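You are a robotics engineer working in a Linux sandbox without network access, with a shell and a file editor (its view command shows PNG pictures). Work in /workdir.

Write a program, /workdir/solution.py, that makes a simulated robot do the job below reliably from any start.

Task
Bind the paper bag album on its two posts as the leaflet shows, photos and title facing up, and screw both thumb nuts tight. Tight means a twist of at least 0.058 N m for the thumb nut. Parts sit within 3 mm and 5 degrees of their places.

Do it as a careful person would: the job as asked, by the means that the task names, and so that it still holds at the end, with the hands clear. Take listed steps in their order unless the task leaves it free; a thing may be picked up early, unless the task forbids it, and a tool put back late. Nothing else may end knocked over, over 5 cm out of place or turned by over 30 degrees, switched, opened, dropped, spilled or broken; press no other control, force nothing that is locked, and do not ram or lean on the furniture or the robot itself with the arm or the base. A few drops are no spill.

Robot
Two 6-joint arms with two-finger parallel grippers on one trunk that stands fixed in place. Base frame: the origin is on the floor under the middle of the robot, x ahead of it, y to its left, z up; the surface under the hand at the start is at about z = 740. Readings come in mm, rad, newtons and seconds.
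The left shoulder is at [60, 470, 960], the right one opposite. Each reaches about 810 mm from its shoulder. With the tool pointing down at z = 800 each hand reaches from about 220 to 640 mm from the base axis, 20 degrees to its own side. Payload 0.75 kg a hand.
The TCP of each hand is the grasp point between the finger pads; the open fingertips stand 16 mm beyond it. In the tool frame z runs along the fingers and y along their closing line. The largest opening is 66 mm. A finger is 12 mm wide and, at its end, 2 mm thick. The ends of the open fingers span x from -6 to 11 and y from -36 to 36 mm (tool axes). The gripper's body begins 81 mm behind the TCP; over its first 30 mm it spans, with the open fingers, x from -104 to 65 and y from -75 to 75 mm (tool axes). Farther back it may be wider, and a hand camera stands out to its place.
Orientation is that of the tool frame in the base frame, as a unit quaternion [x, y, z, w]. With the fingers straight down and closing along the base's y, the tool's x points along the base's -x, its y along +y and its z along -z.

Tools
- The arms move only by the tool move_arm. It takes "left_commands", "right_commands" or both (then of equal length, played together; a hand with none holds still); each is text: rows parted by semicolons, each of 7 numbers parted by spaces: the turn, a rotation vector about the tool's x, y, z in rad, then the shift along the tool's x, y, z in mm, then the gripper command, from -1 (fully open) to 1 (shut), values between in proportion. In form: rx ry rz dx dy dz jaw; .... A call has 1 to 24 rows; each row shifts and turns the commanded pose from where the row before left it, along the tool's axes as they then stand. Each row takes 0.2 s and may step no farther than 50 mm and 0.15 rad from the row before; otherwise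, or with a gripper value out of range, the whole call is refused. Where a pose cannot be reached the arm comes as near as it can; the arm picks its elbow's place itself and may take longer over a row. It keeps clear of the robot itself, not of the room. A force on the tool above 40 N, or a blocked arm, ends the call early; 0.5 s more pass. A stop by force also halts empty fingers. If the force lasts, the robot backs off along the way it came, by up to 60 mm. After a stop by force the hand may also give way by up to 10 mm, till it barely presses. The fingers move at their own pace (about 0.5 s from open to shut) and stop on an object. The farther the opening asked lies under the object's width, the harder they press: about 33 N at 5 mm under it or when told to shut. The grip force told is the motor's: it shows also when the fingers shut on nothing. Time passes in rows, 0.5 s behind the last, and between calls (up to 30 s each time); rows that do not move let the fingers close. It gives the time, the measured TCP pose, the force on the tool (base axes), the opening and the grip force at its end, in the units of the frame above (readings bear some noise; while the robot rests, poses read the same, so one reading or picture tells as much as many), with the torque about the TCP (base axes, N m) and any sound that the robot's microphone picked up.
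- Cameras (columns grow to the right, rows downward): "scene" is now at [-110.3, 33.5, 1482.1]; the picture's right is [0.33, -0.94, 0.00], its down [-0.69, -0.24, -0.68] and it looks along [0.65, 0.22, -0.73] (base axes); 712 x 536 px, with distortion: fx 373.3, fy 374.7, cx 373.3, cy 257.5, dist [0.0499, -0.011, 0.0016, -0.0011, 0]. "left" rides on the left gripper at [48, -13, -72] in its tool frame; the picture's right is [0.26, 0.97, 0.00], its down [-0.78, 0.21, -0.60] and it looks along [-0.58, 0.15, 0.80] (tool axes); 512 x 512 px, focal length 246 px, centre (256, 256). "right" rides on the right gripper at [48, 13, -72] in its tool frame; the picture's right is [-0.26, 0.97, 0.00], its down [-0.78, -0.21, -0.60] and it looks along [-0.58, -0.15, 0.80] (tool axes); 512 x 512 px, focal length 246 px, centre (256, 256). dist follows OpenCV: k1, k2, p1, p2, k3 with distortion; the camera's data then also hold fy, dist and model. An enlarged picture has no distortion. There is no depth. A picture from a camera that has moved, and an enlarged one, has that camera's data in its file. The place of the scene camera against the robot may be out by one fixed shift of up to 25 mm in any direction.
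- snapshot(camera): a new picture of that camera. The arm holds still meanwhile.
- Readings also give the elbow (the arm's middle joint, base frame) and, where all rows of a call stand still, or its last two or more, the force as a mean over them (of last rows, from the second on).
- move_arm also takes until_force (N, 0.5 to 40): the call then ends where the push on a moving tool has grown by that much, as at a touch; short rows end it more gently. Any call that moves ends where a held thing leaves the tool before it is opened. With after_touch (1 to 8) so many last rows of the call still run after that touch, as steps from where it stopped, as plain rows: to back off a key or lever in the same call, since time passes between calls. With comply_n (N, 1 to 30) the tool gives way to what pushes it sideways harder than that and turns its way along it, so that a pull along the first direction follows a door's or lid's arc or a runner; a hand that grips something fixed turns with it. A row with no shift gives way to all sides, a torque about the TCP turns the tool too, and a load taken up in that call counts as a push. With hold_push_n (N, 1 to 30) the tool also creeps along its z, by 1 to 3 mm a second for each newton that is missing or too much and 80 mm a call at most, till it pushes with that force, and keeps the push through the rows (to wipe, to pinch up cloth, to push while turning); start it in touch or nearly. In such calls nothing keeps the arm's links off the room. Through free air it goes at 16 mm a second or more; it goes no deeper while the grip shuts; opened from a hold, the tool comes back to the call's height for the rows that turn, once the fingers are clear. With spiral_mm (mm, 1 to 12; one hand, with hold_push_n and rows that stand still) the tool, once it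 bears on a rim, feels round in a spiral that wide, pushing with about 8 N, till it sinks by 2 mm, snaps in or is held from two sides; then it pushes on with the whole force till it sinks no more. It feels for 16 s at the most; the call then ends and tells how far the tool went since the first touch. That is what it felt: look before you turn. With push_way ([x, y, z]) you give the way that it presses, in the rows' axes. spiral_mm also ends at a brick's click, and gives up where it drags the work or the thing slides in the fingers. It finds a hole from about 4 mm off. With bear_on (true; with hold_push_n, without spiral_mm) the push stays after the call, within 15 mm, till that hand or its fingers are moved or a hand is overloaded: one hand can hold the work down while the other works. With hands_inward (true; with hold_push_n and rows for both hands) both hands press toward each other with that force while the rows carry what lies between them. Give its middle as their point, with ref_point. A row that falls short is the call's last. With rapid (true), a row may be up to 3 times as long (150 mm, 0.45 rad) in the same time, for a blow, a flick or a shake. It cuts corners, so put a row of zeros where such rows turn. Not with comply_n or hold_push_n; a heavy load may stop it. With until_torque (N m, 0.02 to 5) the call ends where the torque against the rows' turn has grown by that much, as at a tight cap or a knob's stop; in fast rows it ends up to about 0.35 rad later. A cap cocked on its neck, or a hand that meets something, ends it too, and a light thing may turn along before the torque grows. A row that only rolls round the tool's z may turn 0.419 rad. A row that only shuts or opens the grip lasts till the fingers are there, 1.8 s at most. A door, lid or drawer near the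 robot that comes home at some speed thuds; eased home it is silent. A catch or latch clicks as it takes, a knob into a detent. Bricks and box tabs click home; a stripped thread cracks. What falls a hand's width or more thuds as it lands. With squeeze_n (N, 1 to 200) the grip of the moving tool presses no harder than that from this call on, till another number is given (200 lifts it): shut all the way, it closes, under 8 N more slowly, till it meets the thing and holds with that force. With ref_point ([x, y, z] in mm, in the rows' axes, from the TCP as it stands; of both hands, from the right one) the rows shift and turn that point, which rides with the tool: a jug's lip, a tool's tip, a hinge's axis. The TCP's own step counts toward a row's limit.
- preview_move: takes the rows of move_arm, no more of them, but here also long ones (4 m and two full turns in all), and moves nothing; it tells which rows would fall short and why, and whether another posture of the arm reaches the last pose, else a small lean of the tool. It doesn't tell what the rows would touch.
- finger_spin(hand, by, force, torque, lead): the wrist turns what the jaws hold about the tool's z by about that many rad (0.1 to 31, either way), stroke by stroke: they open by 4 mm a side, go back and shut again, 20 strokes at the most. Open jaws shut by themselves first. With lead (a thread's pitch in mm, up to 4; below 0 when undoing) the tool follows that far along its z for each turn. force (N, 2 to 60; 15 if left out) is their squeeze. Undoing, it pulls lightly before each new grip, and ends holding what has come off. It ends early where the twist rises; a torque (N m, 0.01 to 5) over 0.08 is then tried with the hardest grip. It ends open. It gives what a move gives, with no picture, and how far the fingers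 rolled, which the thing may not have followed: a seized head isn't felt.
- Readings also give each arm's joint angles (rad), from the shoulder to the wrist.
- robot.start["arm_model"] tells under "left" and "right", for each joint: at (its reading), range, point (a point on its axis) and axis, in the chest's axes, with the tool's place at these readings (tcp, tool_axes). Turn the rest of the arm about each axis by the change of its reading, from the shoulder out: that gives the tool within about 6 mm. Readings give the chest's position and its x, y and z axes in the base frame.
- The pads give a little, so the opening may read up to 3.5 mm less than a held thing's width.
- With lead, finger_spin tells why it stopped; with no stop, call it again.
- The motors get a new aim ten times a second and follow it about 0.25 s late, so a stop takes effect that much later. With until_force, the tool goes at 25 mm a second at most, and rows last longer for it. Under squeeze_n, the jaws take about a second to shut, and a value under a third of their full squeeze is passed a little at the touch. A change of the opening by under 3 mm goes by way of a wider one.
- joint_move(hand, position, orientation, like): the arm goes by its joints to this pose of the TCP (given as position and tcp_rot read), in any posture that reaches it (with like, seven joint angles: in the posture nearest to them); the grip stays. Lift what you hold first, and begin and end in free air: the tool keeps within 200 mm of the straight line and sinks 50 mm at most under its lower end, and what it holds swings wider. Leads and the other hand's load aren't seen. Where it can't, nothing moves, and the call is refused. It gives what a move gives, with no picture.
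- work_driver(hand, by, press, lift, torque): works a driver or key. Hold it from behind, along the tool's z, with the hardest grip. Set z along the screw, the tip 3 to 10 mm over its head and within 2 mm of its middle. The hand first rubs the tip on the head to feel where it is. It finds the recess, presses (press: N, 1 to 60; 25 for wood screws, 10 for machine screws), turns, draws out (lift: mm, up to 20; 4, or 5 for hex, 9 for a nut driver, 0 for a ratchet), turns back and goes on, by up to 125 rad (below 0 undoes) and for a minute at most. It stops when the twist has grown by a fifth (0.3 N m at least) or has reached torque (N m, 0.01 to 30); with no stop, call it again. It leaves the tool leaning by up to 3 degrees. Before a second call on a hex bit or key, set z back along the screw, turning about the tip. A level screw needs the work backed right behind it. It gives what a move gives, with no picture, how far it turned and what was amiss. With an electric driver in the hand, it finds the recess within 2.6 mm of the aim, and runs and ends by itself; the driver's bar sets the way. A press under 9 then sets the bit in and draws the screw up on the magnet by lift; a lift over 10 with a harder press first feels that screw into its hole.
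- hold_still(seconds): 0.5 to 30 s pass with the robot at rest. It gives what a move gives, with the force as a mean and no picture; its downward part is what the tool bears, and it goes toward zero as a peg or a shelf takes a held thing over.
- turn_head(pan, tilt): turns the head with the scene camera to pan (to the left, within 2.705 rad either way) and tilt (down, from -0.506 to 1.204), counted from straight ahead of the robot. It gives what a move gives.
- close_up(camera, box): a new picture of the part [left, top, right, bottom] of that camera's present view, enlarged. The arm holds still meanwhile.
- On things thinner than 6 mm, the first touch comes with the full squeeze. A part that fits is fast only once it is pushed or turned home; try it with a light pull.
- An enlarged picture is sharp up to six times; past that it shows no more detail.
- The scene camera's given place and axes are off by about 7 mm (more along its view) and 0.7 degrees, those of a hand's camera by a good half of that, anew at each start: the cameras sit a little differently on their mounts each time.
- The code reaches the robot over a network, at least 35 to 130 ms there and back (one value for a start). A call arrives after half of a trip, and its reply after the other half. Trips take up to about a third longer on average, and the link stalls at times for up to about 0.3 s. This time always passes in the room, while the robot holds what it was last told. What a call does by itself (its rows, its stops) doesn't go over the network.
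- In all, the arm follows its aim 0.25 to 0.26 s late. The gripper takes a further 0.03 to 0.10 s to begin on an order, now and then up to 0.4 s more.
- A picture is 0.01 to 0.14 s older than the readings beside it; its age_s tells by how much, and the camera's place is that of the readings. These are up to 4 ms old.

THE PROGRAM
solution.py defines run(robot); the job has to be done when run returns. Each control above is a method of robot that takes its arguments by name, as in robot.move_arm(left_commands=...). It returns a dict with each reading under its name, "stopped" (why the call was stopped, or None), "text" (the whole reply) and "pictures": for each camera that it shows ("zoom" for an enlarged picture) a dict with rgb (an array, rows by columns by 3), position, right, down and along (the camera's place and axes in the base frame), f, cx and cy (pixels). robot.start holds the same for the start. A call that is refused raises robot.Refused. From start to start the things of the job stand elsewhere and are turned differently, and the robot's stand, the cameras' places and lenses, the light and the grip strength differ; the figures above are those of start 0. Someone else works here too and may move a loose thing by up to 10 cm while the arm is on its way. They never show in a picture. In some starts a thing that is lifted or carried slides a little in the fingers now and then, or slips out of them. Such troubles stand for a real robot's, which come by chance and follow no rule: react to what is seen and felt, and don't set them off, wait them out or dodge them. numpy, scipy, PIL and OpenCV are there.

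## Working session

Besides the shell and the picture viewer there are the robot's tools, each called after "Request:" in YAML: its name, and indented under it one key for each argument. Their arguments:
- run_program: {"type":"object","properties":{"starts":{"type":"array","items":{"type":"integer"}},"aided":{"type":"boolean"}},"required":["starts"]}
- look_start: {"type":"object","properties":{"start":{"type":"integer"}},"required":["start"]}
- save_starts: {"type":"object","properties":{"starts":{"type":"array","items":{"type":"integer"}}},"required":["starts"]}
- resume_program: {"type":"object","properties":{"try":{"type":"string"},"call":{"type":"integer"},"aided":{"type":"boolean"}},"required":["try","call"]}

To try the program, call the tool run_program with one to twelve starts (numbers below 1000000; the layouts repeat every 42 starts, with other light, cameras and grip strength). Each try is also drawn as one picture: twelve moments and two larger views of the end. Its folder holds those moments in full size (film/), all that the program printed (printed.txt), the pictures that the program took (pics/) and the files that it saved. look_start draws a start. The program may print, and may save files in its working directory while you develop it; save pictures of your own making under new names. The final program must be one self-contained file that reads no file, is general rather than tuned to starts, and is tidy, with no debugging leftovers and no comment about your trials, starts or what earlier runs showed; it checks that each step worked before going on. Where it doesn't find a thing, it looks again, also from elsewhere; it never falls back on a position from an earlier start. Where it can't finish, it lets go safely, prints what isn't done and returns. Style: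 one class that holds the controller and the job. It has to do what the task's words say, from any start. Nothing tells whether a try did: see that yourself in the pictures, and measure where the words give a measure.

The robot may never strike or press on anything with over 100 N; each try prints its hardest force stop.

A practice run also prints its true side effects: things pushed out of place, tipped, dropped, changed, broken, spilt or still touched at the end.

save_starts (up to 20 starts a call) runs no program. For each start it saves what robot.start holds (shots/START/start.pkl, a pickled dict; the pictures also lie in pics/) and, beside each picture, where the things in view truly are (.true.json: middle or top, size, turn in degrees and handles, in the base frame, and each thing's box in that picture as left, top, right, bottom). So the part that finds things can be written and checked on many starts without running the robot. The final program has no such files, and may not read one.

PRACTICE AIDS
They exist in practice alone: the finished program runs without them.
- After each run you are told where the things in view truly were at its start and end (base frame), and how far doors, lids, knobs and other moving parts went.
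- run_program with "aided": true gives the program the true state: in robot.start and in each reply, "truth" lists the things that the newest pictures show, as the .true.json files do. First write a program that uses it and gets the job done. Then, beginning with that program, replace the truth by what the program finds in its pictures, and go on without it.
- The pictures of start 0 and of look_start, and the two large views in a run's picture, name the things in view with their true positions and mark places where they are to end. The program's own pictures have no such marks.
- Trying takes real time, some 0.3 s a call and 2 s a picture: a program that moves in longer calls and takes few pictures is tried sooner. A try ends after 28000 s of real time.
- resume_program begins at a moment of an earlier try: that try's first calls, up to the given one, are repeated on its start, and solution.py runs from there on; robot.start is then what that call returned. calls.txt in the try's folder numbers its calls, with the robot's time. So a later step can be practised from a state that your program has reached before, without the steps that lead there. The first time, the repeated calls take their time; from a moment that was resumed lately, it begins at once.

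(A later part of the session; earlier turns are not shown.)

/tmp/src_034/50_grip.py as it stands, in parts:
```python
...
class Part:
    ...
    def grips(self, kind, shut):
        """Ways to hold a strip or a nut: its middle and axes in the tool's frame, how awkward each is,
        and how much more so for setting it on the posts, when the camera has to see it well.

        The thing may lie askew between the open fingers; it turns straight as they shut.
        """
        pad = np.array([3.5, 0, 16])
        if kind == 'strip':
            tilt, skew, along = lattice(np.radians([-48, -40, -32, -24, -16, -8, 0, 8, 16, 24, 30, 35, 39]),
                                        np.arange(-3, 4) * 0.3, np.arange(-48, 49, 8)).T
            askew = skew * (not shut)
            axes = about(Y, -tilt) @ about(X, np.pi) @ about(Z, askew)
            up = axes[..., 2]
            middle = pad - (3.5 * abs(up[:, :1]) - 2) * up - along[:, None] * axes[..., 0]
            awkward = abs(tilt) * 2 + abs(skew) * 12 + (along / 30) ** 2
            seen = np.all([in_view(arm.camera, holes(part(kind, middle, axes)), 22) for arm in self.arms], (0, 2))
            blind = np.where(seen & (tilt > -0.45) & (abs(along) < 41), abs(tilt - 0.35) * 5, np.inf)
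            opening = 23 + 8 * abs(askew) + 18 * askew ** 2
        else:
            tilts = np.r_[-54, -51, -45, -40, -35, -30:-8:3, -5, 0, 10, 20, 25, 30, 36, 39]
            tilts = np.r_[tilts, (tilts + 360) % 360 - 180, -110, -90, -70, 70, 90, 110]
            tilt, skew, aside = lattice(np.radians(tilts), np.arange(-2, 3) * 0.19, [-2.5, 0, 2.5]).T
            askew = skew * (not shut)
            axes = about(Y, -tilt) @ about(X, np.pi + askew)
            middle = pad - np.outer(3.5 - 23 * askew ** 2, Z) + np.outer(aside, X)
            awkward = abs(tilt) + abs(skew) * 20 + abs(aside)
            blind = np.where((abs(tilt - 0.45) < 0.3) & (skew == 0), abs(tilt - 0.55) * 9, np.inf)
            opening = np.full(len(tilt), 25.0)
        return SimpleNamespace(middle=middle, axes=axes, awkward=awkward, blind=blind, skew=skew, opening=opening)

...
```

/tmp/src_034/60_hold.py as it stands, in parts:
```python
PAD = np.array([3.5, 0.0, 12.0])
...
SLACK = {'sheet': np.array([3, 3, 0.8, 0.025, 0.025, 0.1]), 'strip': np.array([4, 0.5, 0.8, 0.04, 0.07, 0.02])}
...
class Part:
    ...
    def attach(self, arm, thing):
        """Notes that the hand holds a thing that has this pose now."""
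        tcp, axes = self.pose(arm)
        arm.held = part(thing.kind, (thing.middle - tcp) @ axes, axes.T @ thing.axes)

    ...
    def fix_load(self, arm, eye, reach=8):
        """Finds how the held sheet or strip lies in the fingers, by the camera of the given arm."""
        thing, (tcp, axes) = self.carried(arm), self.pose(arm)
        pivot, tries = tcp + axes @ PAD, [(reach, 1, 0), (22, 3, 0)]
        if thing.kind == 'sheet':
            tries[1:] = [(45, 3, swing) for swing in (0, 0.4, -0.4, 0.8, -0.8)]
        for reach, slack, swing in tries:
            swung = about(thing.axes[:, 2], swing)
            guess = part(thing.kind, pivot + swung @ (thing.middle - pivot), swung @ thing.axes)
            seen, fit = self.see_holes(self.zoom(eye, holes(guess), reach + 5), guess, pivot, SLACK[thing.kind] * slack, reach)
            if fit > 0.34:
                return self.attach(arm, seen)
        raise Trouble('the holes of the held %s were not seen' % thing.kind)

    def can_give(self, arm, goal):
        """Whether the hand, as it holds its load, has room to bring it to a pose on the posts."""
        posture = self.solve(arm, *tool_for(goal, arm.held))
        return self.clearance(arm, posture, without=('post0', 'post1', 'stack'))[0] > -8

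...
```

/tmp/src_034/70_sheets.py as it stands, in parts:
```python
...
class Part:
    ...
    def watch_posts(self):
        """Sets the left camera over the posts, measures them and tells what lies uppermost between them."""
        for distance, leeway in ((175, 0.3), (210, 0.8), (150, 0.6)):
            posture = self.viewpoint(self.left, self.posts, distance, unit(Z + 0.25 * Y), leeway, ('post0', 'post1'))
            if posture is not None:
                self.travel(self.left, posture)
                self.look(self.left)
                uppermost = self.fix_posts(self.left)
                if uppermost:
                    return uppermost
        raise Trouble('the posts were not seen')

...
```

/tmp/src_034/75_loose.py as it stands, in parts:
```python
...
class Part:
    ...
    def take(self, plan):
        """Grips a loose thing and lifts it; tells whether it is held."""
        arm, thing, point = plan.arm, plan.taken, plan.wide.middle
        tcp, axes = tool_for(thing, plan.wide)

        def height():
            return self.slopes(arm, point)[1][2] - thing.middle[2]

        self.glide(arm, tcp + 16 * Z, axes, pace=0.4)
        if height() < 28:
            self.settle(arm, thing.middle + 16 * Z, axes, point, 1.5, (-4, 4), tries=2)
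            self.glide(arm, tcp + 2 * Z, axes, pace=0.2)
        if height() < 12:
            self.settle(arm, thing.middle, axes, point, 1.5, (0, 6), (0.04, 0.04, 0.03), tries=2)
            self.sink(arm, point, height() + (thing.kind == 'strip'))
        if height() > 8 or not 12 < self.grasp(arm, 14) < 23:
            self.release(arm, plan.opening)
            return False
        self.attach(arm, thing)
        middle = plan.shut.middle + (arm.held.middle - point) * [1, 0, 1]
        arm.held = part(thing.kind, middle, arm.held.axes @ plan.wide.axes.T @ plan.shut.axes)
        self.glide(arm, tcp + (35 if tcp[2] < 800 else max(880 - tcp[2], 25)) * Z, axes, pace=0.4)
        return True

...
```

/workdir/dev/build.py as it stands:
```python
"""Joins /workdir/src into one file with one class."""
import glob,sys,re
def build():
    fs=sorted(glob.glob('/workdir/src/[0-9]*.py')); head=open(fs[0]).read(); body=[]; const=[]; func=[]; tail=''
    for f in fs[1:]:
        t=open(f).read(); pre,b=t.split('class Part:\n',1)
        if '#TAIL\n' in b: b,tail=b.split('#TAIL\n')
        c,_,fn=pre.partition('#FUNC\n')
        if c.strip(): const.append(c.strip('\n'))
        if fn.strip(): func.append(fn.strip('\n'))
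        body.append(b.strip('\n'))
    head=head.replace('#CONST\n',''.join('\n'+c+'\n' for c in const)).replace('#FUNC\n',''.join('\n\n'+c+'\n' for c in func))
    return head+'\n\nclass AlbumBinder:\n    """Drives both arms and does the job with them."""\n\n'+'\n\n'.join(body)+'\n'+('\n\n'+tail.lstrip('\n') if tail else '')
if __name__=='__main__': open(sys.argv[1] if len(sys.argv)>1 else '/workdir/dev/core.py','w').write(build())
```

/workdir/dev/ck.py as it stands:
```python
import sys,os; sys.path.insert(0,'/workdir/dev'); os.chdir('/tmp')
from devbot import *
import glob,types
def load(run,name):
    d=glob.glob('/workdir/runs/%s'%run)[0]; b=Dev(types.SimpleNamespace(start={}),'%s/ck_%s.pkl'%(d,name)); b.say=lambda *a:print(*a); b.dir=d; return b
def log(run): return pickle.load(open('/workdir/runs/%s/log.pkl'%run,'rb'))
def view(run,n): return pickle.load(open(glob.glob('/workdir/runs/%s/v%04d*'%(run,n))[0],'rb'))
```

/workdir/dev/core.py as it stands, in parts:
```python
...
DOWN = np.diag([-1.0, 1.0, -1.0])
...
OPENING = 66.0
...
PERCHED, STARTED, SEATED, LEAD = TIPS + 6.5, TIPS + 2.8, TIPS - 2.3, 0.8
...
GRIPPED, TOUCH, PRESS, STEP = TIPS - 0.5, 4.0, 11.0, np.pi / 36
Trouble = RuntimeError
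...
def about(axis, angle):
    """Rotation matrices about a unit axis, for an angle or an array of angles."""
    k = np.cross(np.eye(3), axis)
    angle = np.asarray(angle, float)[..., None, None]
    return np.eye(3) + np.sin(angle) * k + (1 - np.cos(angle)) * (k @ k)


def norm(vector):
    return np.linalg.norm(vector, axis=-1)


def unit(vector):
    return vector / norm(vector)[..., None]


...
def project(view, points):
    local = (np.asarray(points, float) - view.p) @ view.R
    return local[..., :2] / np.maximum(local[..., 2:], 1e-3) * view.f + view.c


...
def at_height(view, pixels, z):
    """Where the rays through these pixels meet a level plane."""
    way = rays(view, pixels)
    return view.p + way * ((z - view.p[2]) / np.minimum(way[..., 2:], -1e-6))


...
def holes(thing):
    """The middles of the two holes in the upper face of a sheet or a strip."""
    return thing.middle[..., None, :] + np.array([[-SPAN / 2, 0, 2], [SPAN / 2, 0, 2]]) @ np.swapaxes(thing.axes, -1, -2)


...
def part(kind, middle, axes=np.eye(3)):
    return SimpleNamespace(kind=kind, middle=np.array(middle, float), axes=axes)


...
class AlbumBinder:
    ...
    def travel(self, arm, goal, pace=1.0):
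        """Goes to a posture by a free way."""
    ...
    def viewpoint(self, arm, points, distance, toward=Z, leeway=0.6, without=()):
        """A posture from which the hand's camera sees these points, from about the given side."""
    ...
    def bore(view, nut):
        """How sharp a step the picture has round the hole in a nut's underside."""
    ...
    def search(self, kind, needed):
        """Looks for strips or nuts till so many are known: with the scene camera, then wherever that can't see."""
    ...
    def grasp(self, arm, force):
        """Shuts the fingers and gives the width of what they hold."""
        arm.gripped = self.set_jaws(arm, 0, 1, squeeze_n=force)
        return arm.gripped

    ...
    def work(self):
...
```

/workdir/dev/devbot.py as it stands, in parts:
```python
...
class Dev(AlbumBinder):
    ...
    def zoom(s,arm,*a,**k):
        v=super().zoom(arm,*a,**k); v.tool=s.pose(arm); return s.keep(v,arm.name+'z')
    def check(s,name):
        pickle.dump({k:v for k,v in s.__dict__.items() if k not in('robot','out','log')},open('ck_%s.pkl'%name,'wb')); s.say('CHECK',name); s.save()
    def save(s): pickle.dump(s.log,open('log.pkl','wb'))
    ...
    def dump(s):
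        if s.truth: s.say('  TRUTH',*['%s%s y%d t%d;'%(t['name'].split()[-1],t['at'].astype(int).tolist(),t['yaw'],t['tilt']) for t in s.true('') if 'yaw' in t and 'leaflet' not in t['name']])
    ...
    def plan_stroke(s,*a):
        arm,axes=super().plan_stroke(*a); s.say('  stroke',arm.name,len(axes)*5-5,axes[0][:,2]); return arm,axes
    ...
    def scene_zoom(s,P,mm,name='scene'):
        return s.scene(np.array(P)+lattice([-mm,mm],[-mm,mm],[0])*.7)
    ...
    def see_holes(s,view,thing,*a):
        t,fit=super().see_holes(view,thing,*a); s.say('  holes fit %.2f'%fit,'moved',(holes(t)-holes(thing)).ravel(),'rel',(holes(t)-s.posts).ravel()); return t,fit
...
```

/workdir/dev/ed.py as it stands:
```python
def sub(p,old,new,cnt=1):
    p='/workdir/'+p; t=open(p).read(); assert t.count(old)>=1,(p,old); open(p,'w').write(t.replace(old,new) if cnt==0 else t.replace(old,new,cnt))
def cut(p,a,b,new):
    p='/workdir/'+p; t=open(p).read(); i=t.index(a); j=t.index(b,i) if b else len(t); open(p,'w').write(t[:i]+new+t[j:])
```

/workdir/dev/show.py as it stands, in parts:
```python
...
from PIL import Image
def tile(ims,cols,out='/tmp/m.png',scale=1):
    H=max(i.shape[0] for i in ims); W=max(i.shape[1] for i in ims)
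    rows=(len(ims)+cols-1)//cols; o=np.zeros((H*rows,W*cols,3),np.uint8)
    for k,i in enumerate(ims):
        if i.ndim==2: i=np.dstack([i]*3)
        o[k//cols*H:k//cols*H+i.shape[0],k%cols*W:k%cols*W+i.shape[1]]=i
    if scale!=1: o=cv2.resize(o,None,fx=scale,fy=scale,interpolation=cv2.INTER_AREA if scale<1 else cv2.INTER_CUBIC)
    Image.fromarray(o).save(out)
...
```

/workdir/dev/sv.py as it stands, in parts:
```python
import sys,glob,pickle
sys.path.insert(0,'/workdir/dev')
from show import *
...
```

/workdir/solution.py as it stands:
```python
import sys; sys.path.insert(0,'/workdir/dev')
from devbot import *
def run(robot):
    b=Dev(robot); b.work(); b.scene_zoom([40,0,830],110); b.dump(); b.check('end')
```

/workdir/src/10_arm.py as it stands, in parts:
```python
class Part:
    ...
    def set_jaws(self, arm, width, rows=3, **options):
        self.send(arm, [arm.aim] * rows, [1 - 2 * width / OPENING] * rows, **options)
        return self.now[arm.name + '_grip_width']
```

```bash
cd /workdir; cat > /tmp/e5.py <<'EOF'
import sys; sys.path.insert(0,'/workdir/dev')
from ed import *
sub('src/50_grip.py','abs(skew) * 12 + (along','abs(skew) * 15 * (1 + 2 * self.misses) + (along')
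sub('src/75_loose.py',"not 12 < self.grasp(arm, 14) < 23:","not 12 < self.grasp(arm, 14) < (17.3 if thing.kind == 'strip' else 23):")
EOF
python3 /tmp/e5.py; grep -n -A32 "STEP bind_sheet (1, 0)" runs/034_start89/out.txt | grep -v "jaws\|settle" | cut -c1-170;  grep -n -A22 "STEP bind_sheet (1, 0)" runs/034_start124/out.txt | grep -v "jaws\|settle"| cut -c1-170; cat dev/sv.py
```

```text
56:90 STEP bind_sheet (1, 0) t 139.0 real 160
58-93 look right True 10.2 [-0.18 -0.11  0.26]
61-101 look left False -1.0 [-0.01 -0.   -0.02]
62-102   holes fit 0.35 moved [-5.77 11.2  -5.36 -5.77 10.91 -5.28] rel [-5.53 -3.47 19.52 -5.75 -3.78 19.63]
64-104   holes fit 0.27 moved [-3.51  1.81 -1.01 -3.56  4.45 -1.42] rel [-2.14  1.7  10.08 -2.41  4.16  9.27]
65-105   holes fit 0.41 moved [ 4.63  9.1  -5.    4.59  6.96 -5.25] rel [6.   8.99 6.09 5.74 6.66 5.45]
67-111   holes fit 0.23 moved [0.4  0.92 0.33 0.4  0.68 0.42] rel [ 0.17  0.72 -2.64 -0.05  0.66 -2.78]
68-112   holes fit 0.32 moved [ 0.02 -8.87  7.1  -0.03 -6.56  6.71] rel [-0.22 -9.07  4.14 -0.48 -6.58  3.51]
69-113   holes fit 0.28 moved [ 40.57  10.78  22.02  46.12 -13.66  26.14] rel [-5.23 -3.34 20.6  -5.52 -0.49 21.75]
70-114   holes fit 0.31 moved [-39.94  13.19   0.42 -35.09  31.2   -0.6 ] rel [ 7.26  8.15 -2.2   6.45 -0.79 -0.68]
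71-115   holes fit 0.00 moved [0. 0. 0. 0. 0. 0.] rel [ -82.32  -44.59    1.8  -103.94    5.49   -3.45]
72-116   holes fit 0.19 moved [-17.71  33.95  23.92  -1.62  59.45  27.99] rel [ 71.28   6.08  23.49  66.08 -18.25  32.49]
73-116 TROUBLE RuntimeError('the holes of the held sheet were not seen') fix_load:1450 < thread:1540 < bind_sheet:1575
74-117   TRUTH page[39, -1, 810] y-90 t0; strip[-89, 308, 760] y76 t0; page[43, -21, 855] y-88 t1; strip[-52, 35, 760] y-15 t0; page[-3, -235, 819] y-180 t92; strip[40, 5
75-122 STEP bind_sheet (1, 1) t 192.0 real 219
76-124 look left True 5.4 [-0.07  0.04 -0.23]
77-125   posts fit 0.56 [ 4.36 51.8  74.29 51.7 ]
78-125   uppermost strip
79-128 look left True 4.7 [0.04 0.05 0.04]
80-129   holes fit 0.25 moved [ -1.27 -11.51   6.65  -1.51  -6.42   4.71] rel [ -3.59 -25.73  30.69  -3.77 -20.25  28.49]
81-130   holes fit 0.64 moved [  7.36 -24.21   7.8    7.27 -27.54   5.96] rel [  5.04 -38.43  31.84   5.01 -41.37  29.74]
83-133   holes fit 0.74 moved [ 0.19 -0.72  0.11  0.19  0.03 -0.05] rel [ 0.93 -0.52 10.5   0.98 -0.11  9.02]
85-137   holes fit 0.69 moved [ 0.32 -0.31 -0.21  0.32 -0.21 -0.29] rel [-0.48 -0.22 -3.43 -0.42 -0.07 -3.54]
87-140   posts fit 0.63 [ 4.38 51.48 74.37 51.52]
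88-140   uppermost page
56:91 STEP bind_sheet (1, 0) t 145.6 real 158
58-94 look right True 8.0 [-0.09 -0.01  0.22]
61-101 look left False -1.0 [-0.02 -0.01 -0.05]
62-102   holes fit 0.29 moved [6.77 0.84 1.06 6.74 3.24 0.16] rel [  6.61 -12.83  24.48   6.73 -10.83  23.44]
63-103   holes fit 0.35 moved [ 6.67  0.55  0.45  6.2   8.87 -1.94] rel [  6.51 -13.12  23.86   6.18  -5.19  21.35]
65-106   holes fit 0.26 moved [-1.6  -1.88 -5.53 -1.7   1.65 -7.86] rel [-1.1  -2.91  4.3  -1.06  0.58  2.23]
66-107   holes fit 0.59 moved [ -0.53  -0.91  -1.2   -1.63 -12.88   0.64] rel [ -0.03  -1.94   8.62  -0.99 -13.95  10.73]
68-116   holes fit 0.52 moved [-0.13  0.34 -0.31 -0.14  0.08 -0.32] rel [-0.72 -0.46 -5.63 -0.58 -0.85 -5.76]
70-119   posts fit 0.48 [ 4.66 51.23 74.83 51.3 ]
71-119   uppermost page
72-119 CHECK bind_sheet1
73-119 STEP bind_strip (3, 0) t 184.4 real 208
74-119   plan strip7 left 9.6 final [-128.     61.95  760.  ] tool [-0.43 -0.46 -0.78] skew 0.00
76-125 look left True 5.1 [-1.37  0.09 -0.86]
77-126   loose fit 0.84 share 0.86 [-128.     62.04  760.  ] moved [0.   0.09 0.  ] 0.0
import sys,glob,pickle
sys.path.insert(0,'/workdir/dev')
from show import *
run=glob.glob('/workdir/runs/%s*'%sys.argv[1])[0]
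fs=[f for a in sys.argv[4:] for f in sorted(glob.glob(run+'/v%s*.pkl'%(a.zfill(4) if a.isdigit() else a)))]
tile([label(pickle.load(open(f,'rb')).rgb,f.split('/')[-1][1:-4]) for f in fs],int(sys.argv[2]),scale=float(sys.argv[3]))
```

```bash
cd /workdir; python3 - <<'EOF'
import sys; sys.path.insert(0,'/workdir/dev')
from ck import *
ims=[]
for run,ns in (('034_start89',(101,102,104,111)),('034_start124',(101,102,106,107))):
    for n in ns:
        im=view(run,n).rgb.copy(); im=cv2.resize(im,(400,400),interpolation=cv2.INTER_AREA); cv2.putText(im,'%s %d'%(run[9:],n),(5,20),0,.6,(255,0,0),2); ims.append(im)
Image.fromarray(np.vstack([np.hstack(ims[:4]),np.hstack(ims[4:])])).save('/tmp/m.png')
EOF
```

```text
(no output)
```

View /tmp/m.png

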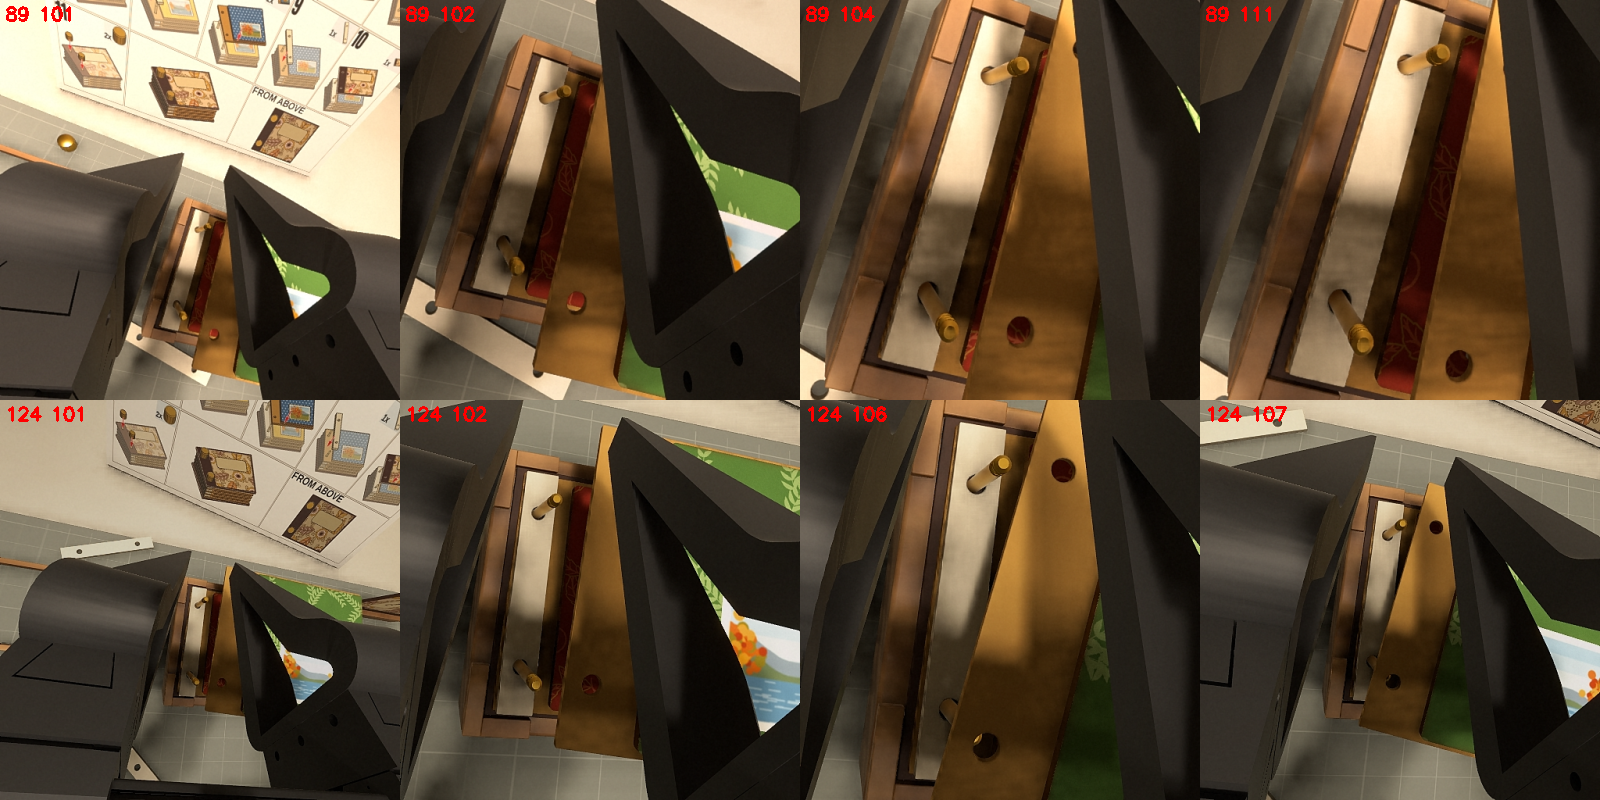

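```bash
cd /workdir; cat > /tmp/e6.py <<'EOF'
import sys; sys.path.insert(0,'/workdir/dev')
from ed import *
sub('src/70_sheets.py','''        for distance, leeway in ((175, 0.3), (210, 0.8), (150, 0.6)):
            posture = self.viewpoint(self.left, self.posts, distance, unit(Z + 0.25 * Y), leeway, ('post0', 'post1'))
            if posture is not None:
                self.travel(self.left, posture)
''','''        points = np.vstack([self.posts + [0, 6, 0], self.posts + [0, -26, 24]])
        if self.left.jaw > -1:
            self.set_jaws(self.left, OPENING, 1)
        for distance, leeway in ((165, 0.3), (200, 0.8), (140, 0.6)):
            posture = self.viewpoint(self.left, points, distance, unit(Z + 0.25 * Y), leeway, ('post0', 'post1'))
            if posture is not None:
                self.travel(self.left, posture)
''')
EOF
python3 /tmp/e6.py; python3 dev/build.py; cat runs/03[34]_*/out.txt | awk '/STEP bind_sheet \(4/{k="cover"} /STEP bind_sheet \([0-3]/{k="page"} /STEP bind_strip/{k="strip"} /holes fit/{h[k" "sprintf("%.2f",int($4*20)/20)]++} END{for(x in h) print x,h[x]}' | sort | tr '\n' ';'; echo; grep -h "STEP\|CHECK end" runs/034_start56/out.txt runs/034_start67/out.txt| cut -c1-60; cat dev/feas.py
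```

```text
cover 0.30 2;cover 0.35 2;cover 0.40 2;cover 0.45 15;cover 0.50 10;cover 0.55 7;cover 0.60 4;cover 0.65 5;cover 0.70 4;cover 0.75 2;page 0.00 8;page 0.05 1;page 0.10 2;page 0.15 8;page 0.20 4;page 0.25 16;page 0.30 11;page 0.35 7;page 0.40 9;page 0.45 15;page 0.50 33;page 0.55 39;page 0.60 37;page 0.65 43;page 0.70 49;page 0.75 13;page 0.80 1;strip 0.20 1;strip 0.35 1;strip 0.40 6;strip 0.45 30;strip 0.50 29;strip 0.55 25;strip 0.60 25;strip 0.65 14;strip 0.70 24;strip 0.75 5;strip 0.80 1;
0 STEP prepare (0,) t 0.0 real 0
27 STEP free_nuts (0,) t 33.6 real 41
38 STEP bind_sheet (0, 0) t 51.4 real 60
63 STEP bind_strip (4, 0) t 88.9 real 99
90 STEP bind_sheet (1, 0) t 131.3 real 139
110 STEP bind_strip (3, 0) t 161.1 real 178
136 STEP bind_sheet (2, 0) t 200.6 real 218
157 STEP bind_strip (2, 0) t 234.5 real 255
181 STEP bind_sheet (3, 0) t 267.7 real 291
202 STEP bind_strip (1, 0) t 298.6 real 325
251 STEP bind_sheet (4, 0) t 379.9 real 402
274 STEP fasten (1, 0) t 412.9 real 461
443 STEP fasten (0, 0) t 845.2 real 2144
621 CHECK end
0 STEP prepare (0,) t 0.0 real 0
26 STEP free_nuts (0,) t 35.4 real 42
41 STEP bind_sheet (0, 0) t 58.1 real 66
69 STEP bind_strip (4, 0) t 99.2 real 113
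96 STEP bind_sheet (1, 0) t 136.9 real 152
122 STEP bind_strip (3, 0) t 174.9 real 202
149 STEP bind_sheet (2, 0) t 211.3 real 239
169 STEP bind_strip (2, 0) t 244.7 real 279
196 STEP bind_sheet (3, 0) t 278.9 real 314
217 STEP bind_strip (1, 0) t 310.3 real 348
243 STEP bind_sheet (4, 0) t 342.9 real 381
264 STEP fasten (1, 0) t 373.8 real 420
438 STEP fasten (0, 0) t 776.9 real 1936
613 CHECK end
import sys,os,time; sys.path.insert(0,'/workdir/dev'); os.chdir('/tmp')
from mock import *
from devbot import *
ODD={22:(90,-90),25:(90,90),34:(90,90),5:(38,90)}
def world(n):
    b=mocked(Dev)(Mock(n)); b.aided_origin(); b.furnish(b.B); b.aided_survey()
    for t in b.loose.values():
        if t.kind=='nut' and n in ODD and abs(t.axes[2,2])<.95: t.axes=about(Z,D(ODD[n][1]))@about(Y,D(ODD[n][0]))
    if n in (10,16,24): b.loose['nutx']=changed(part('nut',[131,11,764.5] if n==10 else [129,15,764.5] if n==16 else [119,-12,764.5]),worth=2)
    return b
def tag(b,p,t,leg):
    return '%s%s%.0f/%d%s%s%s'%(t.kind[0],p.arm.name[0].upper(),min(p.cost,99),round(np.degrees(np.arctan2(-p.shut.axes[0,2],-p.shut.axes[2,2]))*-1),'k%.1f'%norm(turn_of(p.wide.axes.T@p.shut.axes)) if (p.wide.axes!=p.shut.axes).any() else '','' if p.final else '*','!%.1f'%b.caution if b.caution<1 else '')+(str(t.middle.astype(int))+str(round(np.degrees(np.arctan2(t.axes[1,0],t.axes[0,0])))) if p.cost>15 and not leg else '')
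if __name__=='__main__':
  for n in (map(int,sys.argv[1:]) if sys.argv[1:] else range(42)):
    t0=time.time(); b=world(n); out=[]
    for k in b.known('nut'):
        goal=part('nut',[75,52,853]); b.things['stack']=block((-18,98),(-64,64),846); late=b.plan_carry(k,goal,2).cost; b.things['stack']=block((-18,98),(-64,64),807)
        if not np.isfinite(late):
            for b.caution in (1,.2,-.6):
                p=b.plan_carry(k,goal,2,False)
                if p.cost<99: break
            out.append('EARLY '+tag(b,p,b.loose[k],0)); b.caution=1
            if p.cost<99: b.loose[k]=p.placed
    for step,slot in enumerate((3,0,2,1,4,None)):
        if slot is not None: del b.things['sheet%d'%slot]; b.top=min(811+8*step,843); b.things['stack']=block((-18,98),(-64,64),b.top+3)
        kind='strip' if step<4 else 'nut'
        goal=part('strip',[40,52,846]) if step<4 else part('nut',[75 if step==4 else 5,52,853])
        names=[k for k,t in b.loose.items() if t.kind==kind]
        if not names: continue
        for leg in range(4):
            for halts,b.caution,lim in ((0,1,10),(2,1,999),(2,.2,999),(2,-.6,999)):
                P={k:b.plan_carry(k,goal,halts) for k in names}
                if min(p.cost for p in P.values())<lim: break
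            k=min(P,key=lambda k:P[k].cost); p=P[k]; t=b.loose.pop(k)
            out.append(tag(b,p,t,leg)); b.caution=1
            if p.final or p.cost>98: break
            b.loose[k]=p.placed
    print(n,b.B[:2].astype(int),*out,'%.0fs'%(time.time()-t0),flush=True)
```

```bash
cd /workdir; cat > /tmp/e7.py <<'EOF'
import sys; sys.path.insert(0,'/workdir/dev')
from ed import *
cut('src/60_hold.py','''        pivot, tries =''','    def can_give','''        pivot, tries, found = tcp + axes @ PAD, [(reach, 1, 0), (22, 3, 0)], []
        if thing.kind == 'sheet':
            tries[1:] = [(45, 3, swing) for swing in (0, 0.4, -0.4, 0.8, -0.8)]
        for reach, slack, swing in tries:
            swung = about(thing.axes[:, 2], swing)
            guess = part(thing.kind, pivot + swung @ (thing.middle - pivot), swung @ thing.axes)
            found.append(self.see_holes(self.zoom(eye, holes(guess), reach + 5), guess, pivot, SLACK[thing.kind] * slack, reach))
            if found[-1][1] > 0.42:
                break
        seen, fit = max(found, key=lambda each: each[1])
        if fit < 0.33:
            raise Trouble('the holes of the held %s were not seen' % thing.kind)
        self.attach(arm, seen)

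''')
EOF
python3 /tmp/e7.py; python3 dev/build.py
cat > dev/front.py <<'EOF'
import sys; sys.path.insert(0,'/workdir/dev')
from devbot import *
class Front(Dev):
    def screw_nut(s,index,turns):
        s.plan_stroke(np.r_[s.posts[index,:2],GRIPPED],['post%d'%index,'stack']); return True
    def nut_height(s,i):
        h=super().nut_height(i); return h if h is None or h>STARTED+2.5 else SEATED
def run(robot):
    b=Front(robot); b.work(); b.scene_zoom([40,0,830],110); b.dump(); b.check('end')
EOF
cat > /tmp/t18.py <<'EOF'
import sys,re; sys.path.insert(0,'/workdir/dev')
from ck import *
out=[]
for f in sorted(glob.glob('/workdir/runs/03[34]*/out.txt')):
    run=f.split('/')[-2]; lines=open(f).read().split('\n'); row=[]
    for i,l in enumerate(lines):
        m=re.search(r'(\d+)\s+held nut \[(.*?)\] rel \[(.*?)\]',l)
        if m and 'post moved' in lines[i-1] and len(row)<4:
            if not row: b=load(run,'prepare'); L=log(run)
            n=int(m[1]); rel=np.array(m[3].split(),float).reshape(2,3); v=view(run,n)
            k=abs(rel[:,0]).argmin(); P=load(run,'bind_sheet4').posts; mid=P[k]+rel[k]; d=np.array(m[2].split(),float)
            mid=at_height(v,project(v,mid),mid[2]-d[2]*0+ (3 if '034' in run else 0)*0)
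            T=min([t for t in L[n-1][3]['truth'] if 'nut' in t['name']],key=lambda t:norm(np.array(t['centre'])-b.B-mid))
            row.append('%.2f(t%d)'%(b.bore(v,part('nut',mid,DOWN)),T['tilt']))
    if row: print(run,*row)
EOF
python3 /tmp/t18.py; cat dev/dry2.py; timeout 250 python3 dev/dry2.py 3 2>&1 | tail -3; grep -c . /tmp/out.txt; grep "TROUBLE" /tmp/out.txt | head -5 | cut -c1-200
```

```text
033_start47 0.01(t0) 0.01(t1)
033_start51 0.02(t1) 0.02(t3) 0.02(t1) 0.02(t1)
033_start58 0.02(t1) 0.02(t1)
033_start59 0.02(t1) 0.02(t1) 0.02(t1)
033_start64 0.02(t1) 0.59(t176) 0.62(t175) 0.62(t174)
033_start66 0.03(t1)
033_start75 0.02(t0) 0.02(t1) 0.01(t4)
033_start82 0.01(t2) 0.58(t179) 0.65(t179) 0.63(t178)
034_start106 0.02(t1) 0.02(t1) 0.02(t3) 0.03(t2)
034_start124 0.01(t0) 0.02(t1)
034_start48 0.02(t1) 0.02(t1) 0.03(t0)
034_start52 0.02(t0) 0.02(t1)
034_start56 0.02(t1) 0.02(t1)
034_start67 0.03(t1) 0.02(t1)
034_start84 0.02(t0) 0.01(t1)
034_start87 0.64(t180) 0.67(t179) 0.63(t178) 0.64(t178)
034_start89 0.01(t0) 0.02(t2) 0.02(t2) 0.02(t2)
import sys; sys.path.insert(0,'/workdir/dev')
from feas import *
n=int(sys.argv[1]); b=world(n); b.slots=[3,0,2,1,4]; M=type(b)
M.survey=lambda s:None; M.search=lambda s,*a:None; M.calibrate=lambda s,a:[s.park(x) for x in s.arms]
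M.approach=lambda s,p:(s.park(s.other(p.arm)),s.set_jaws(p.arm,p.opening),s.travel(p.arm,s.solve(p.arm,tool_for(p.taken,p.wide)[0]+35*Z,tool_for(p.taken,p.wide)[1])),True)[-1]
M.fix_posts=lambda s,a:'cover' if s.top==807 and s.drawn is None or s.drawn==4 else 'page' if (s.top-807)%8==0 else 'strip'
M.fix_post=M.fix_nut=lambda *a:None; M.turn_nut=lambda *a:1; M.dump=M.save=lambda s:0
M.nut_height=lambda s,i:(s.look_at([[*s.posts[i,:2],857]],150,['post0','post1'],unit(Z+.9*Y))[0].name,848)[1]
pd=M.put_down
def put(s,a,p): pd(s,a,p); s.loose[p.kind+'%d'%(next(s.numbers)+50)]=changed(p,worth=2)
M.put_down=put
M.say=lambda s,*a:print(s.n,*a) if a[0][:4] in('TROU','  pl','  st') else 0
b.work(); print('calls',b.n)
165 TROUBLE AttributeError("'NoneType' object has no attribute 'p'") project:118 < bore:1245 < set_nut:1777 < fasten:1884
172   stroke left 90 [ 0.2  -0.28 -0.94]
calls 180
0
```

```bash
cd /workdir; sed -i 's/M.fix_post=M.fix_nut=lambda \*a:None;/M.fix_post=M.fix_nut=lambda *a:None; M.bore=lambda *a:0;/' dev/dry2.py; timeout 250 python3 dev/dry2.py 3 2>&1 | tail -4; cp dev/front.py solution.py
```

```text
155   plan nut50 left 10.5 [-50. 130. 767.] [ -30.  -130.   764.5] tool [ 0.76 -0.28 -0.59] skew 0.00
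166   plan nut51 left 1.3 final [-50. 130. 767.] tool [ 0.57  0.57 -0.59] skew 0.00
181   stroke left 90 [ 0.2  -0.28 -0.94]
calls 189
```

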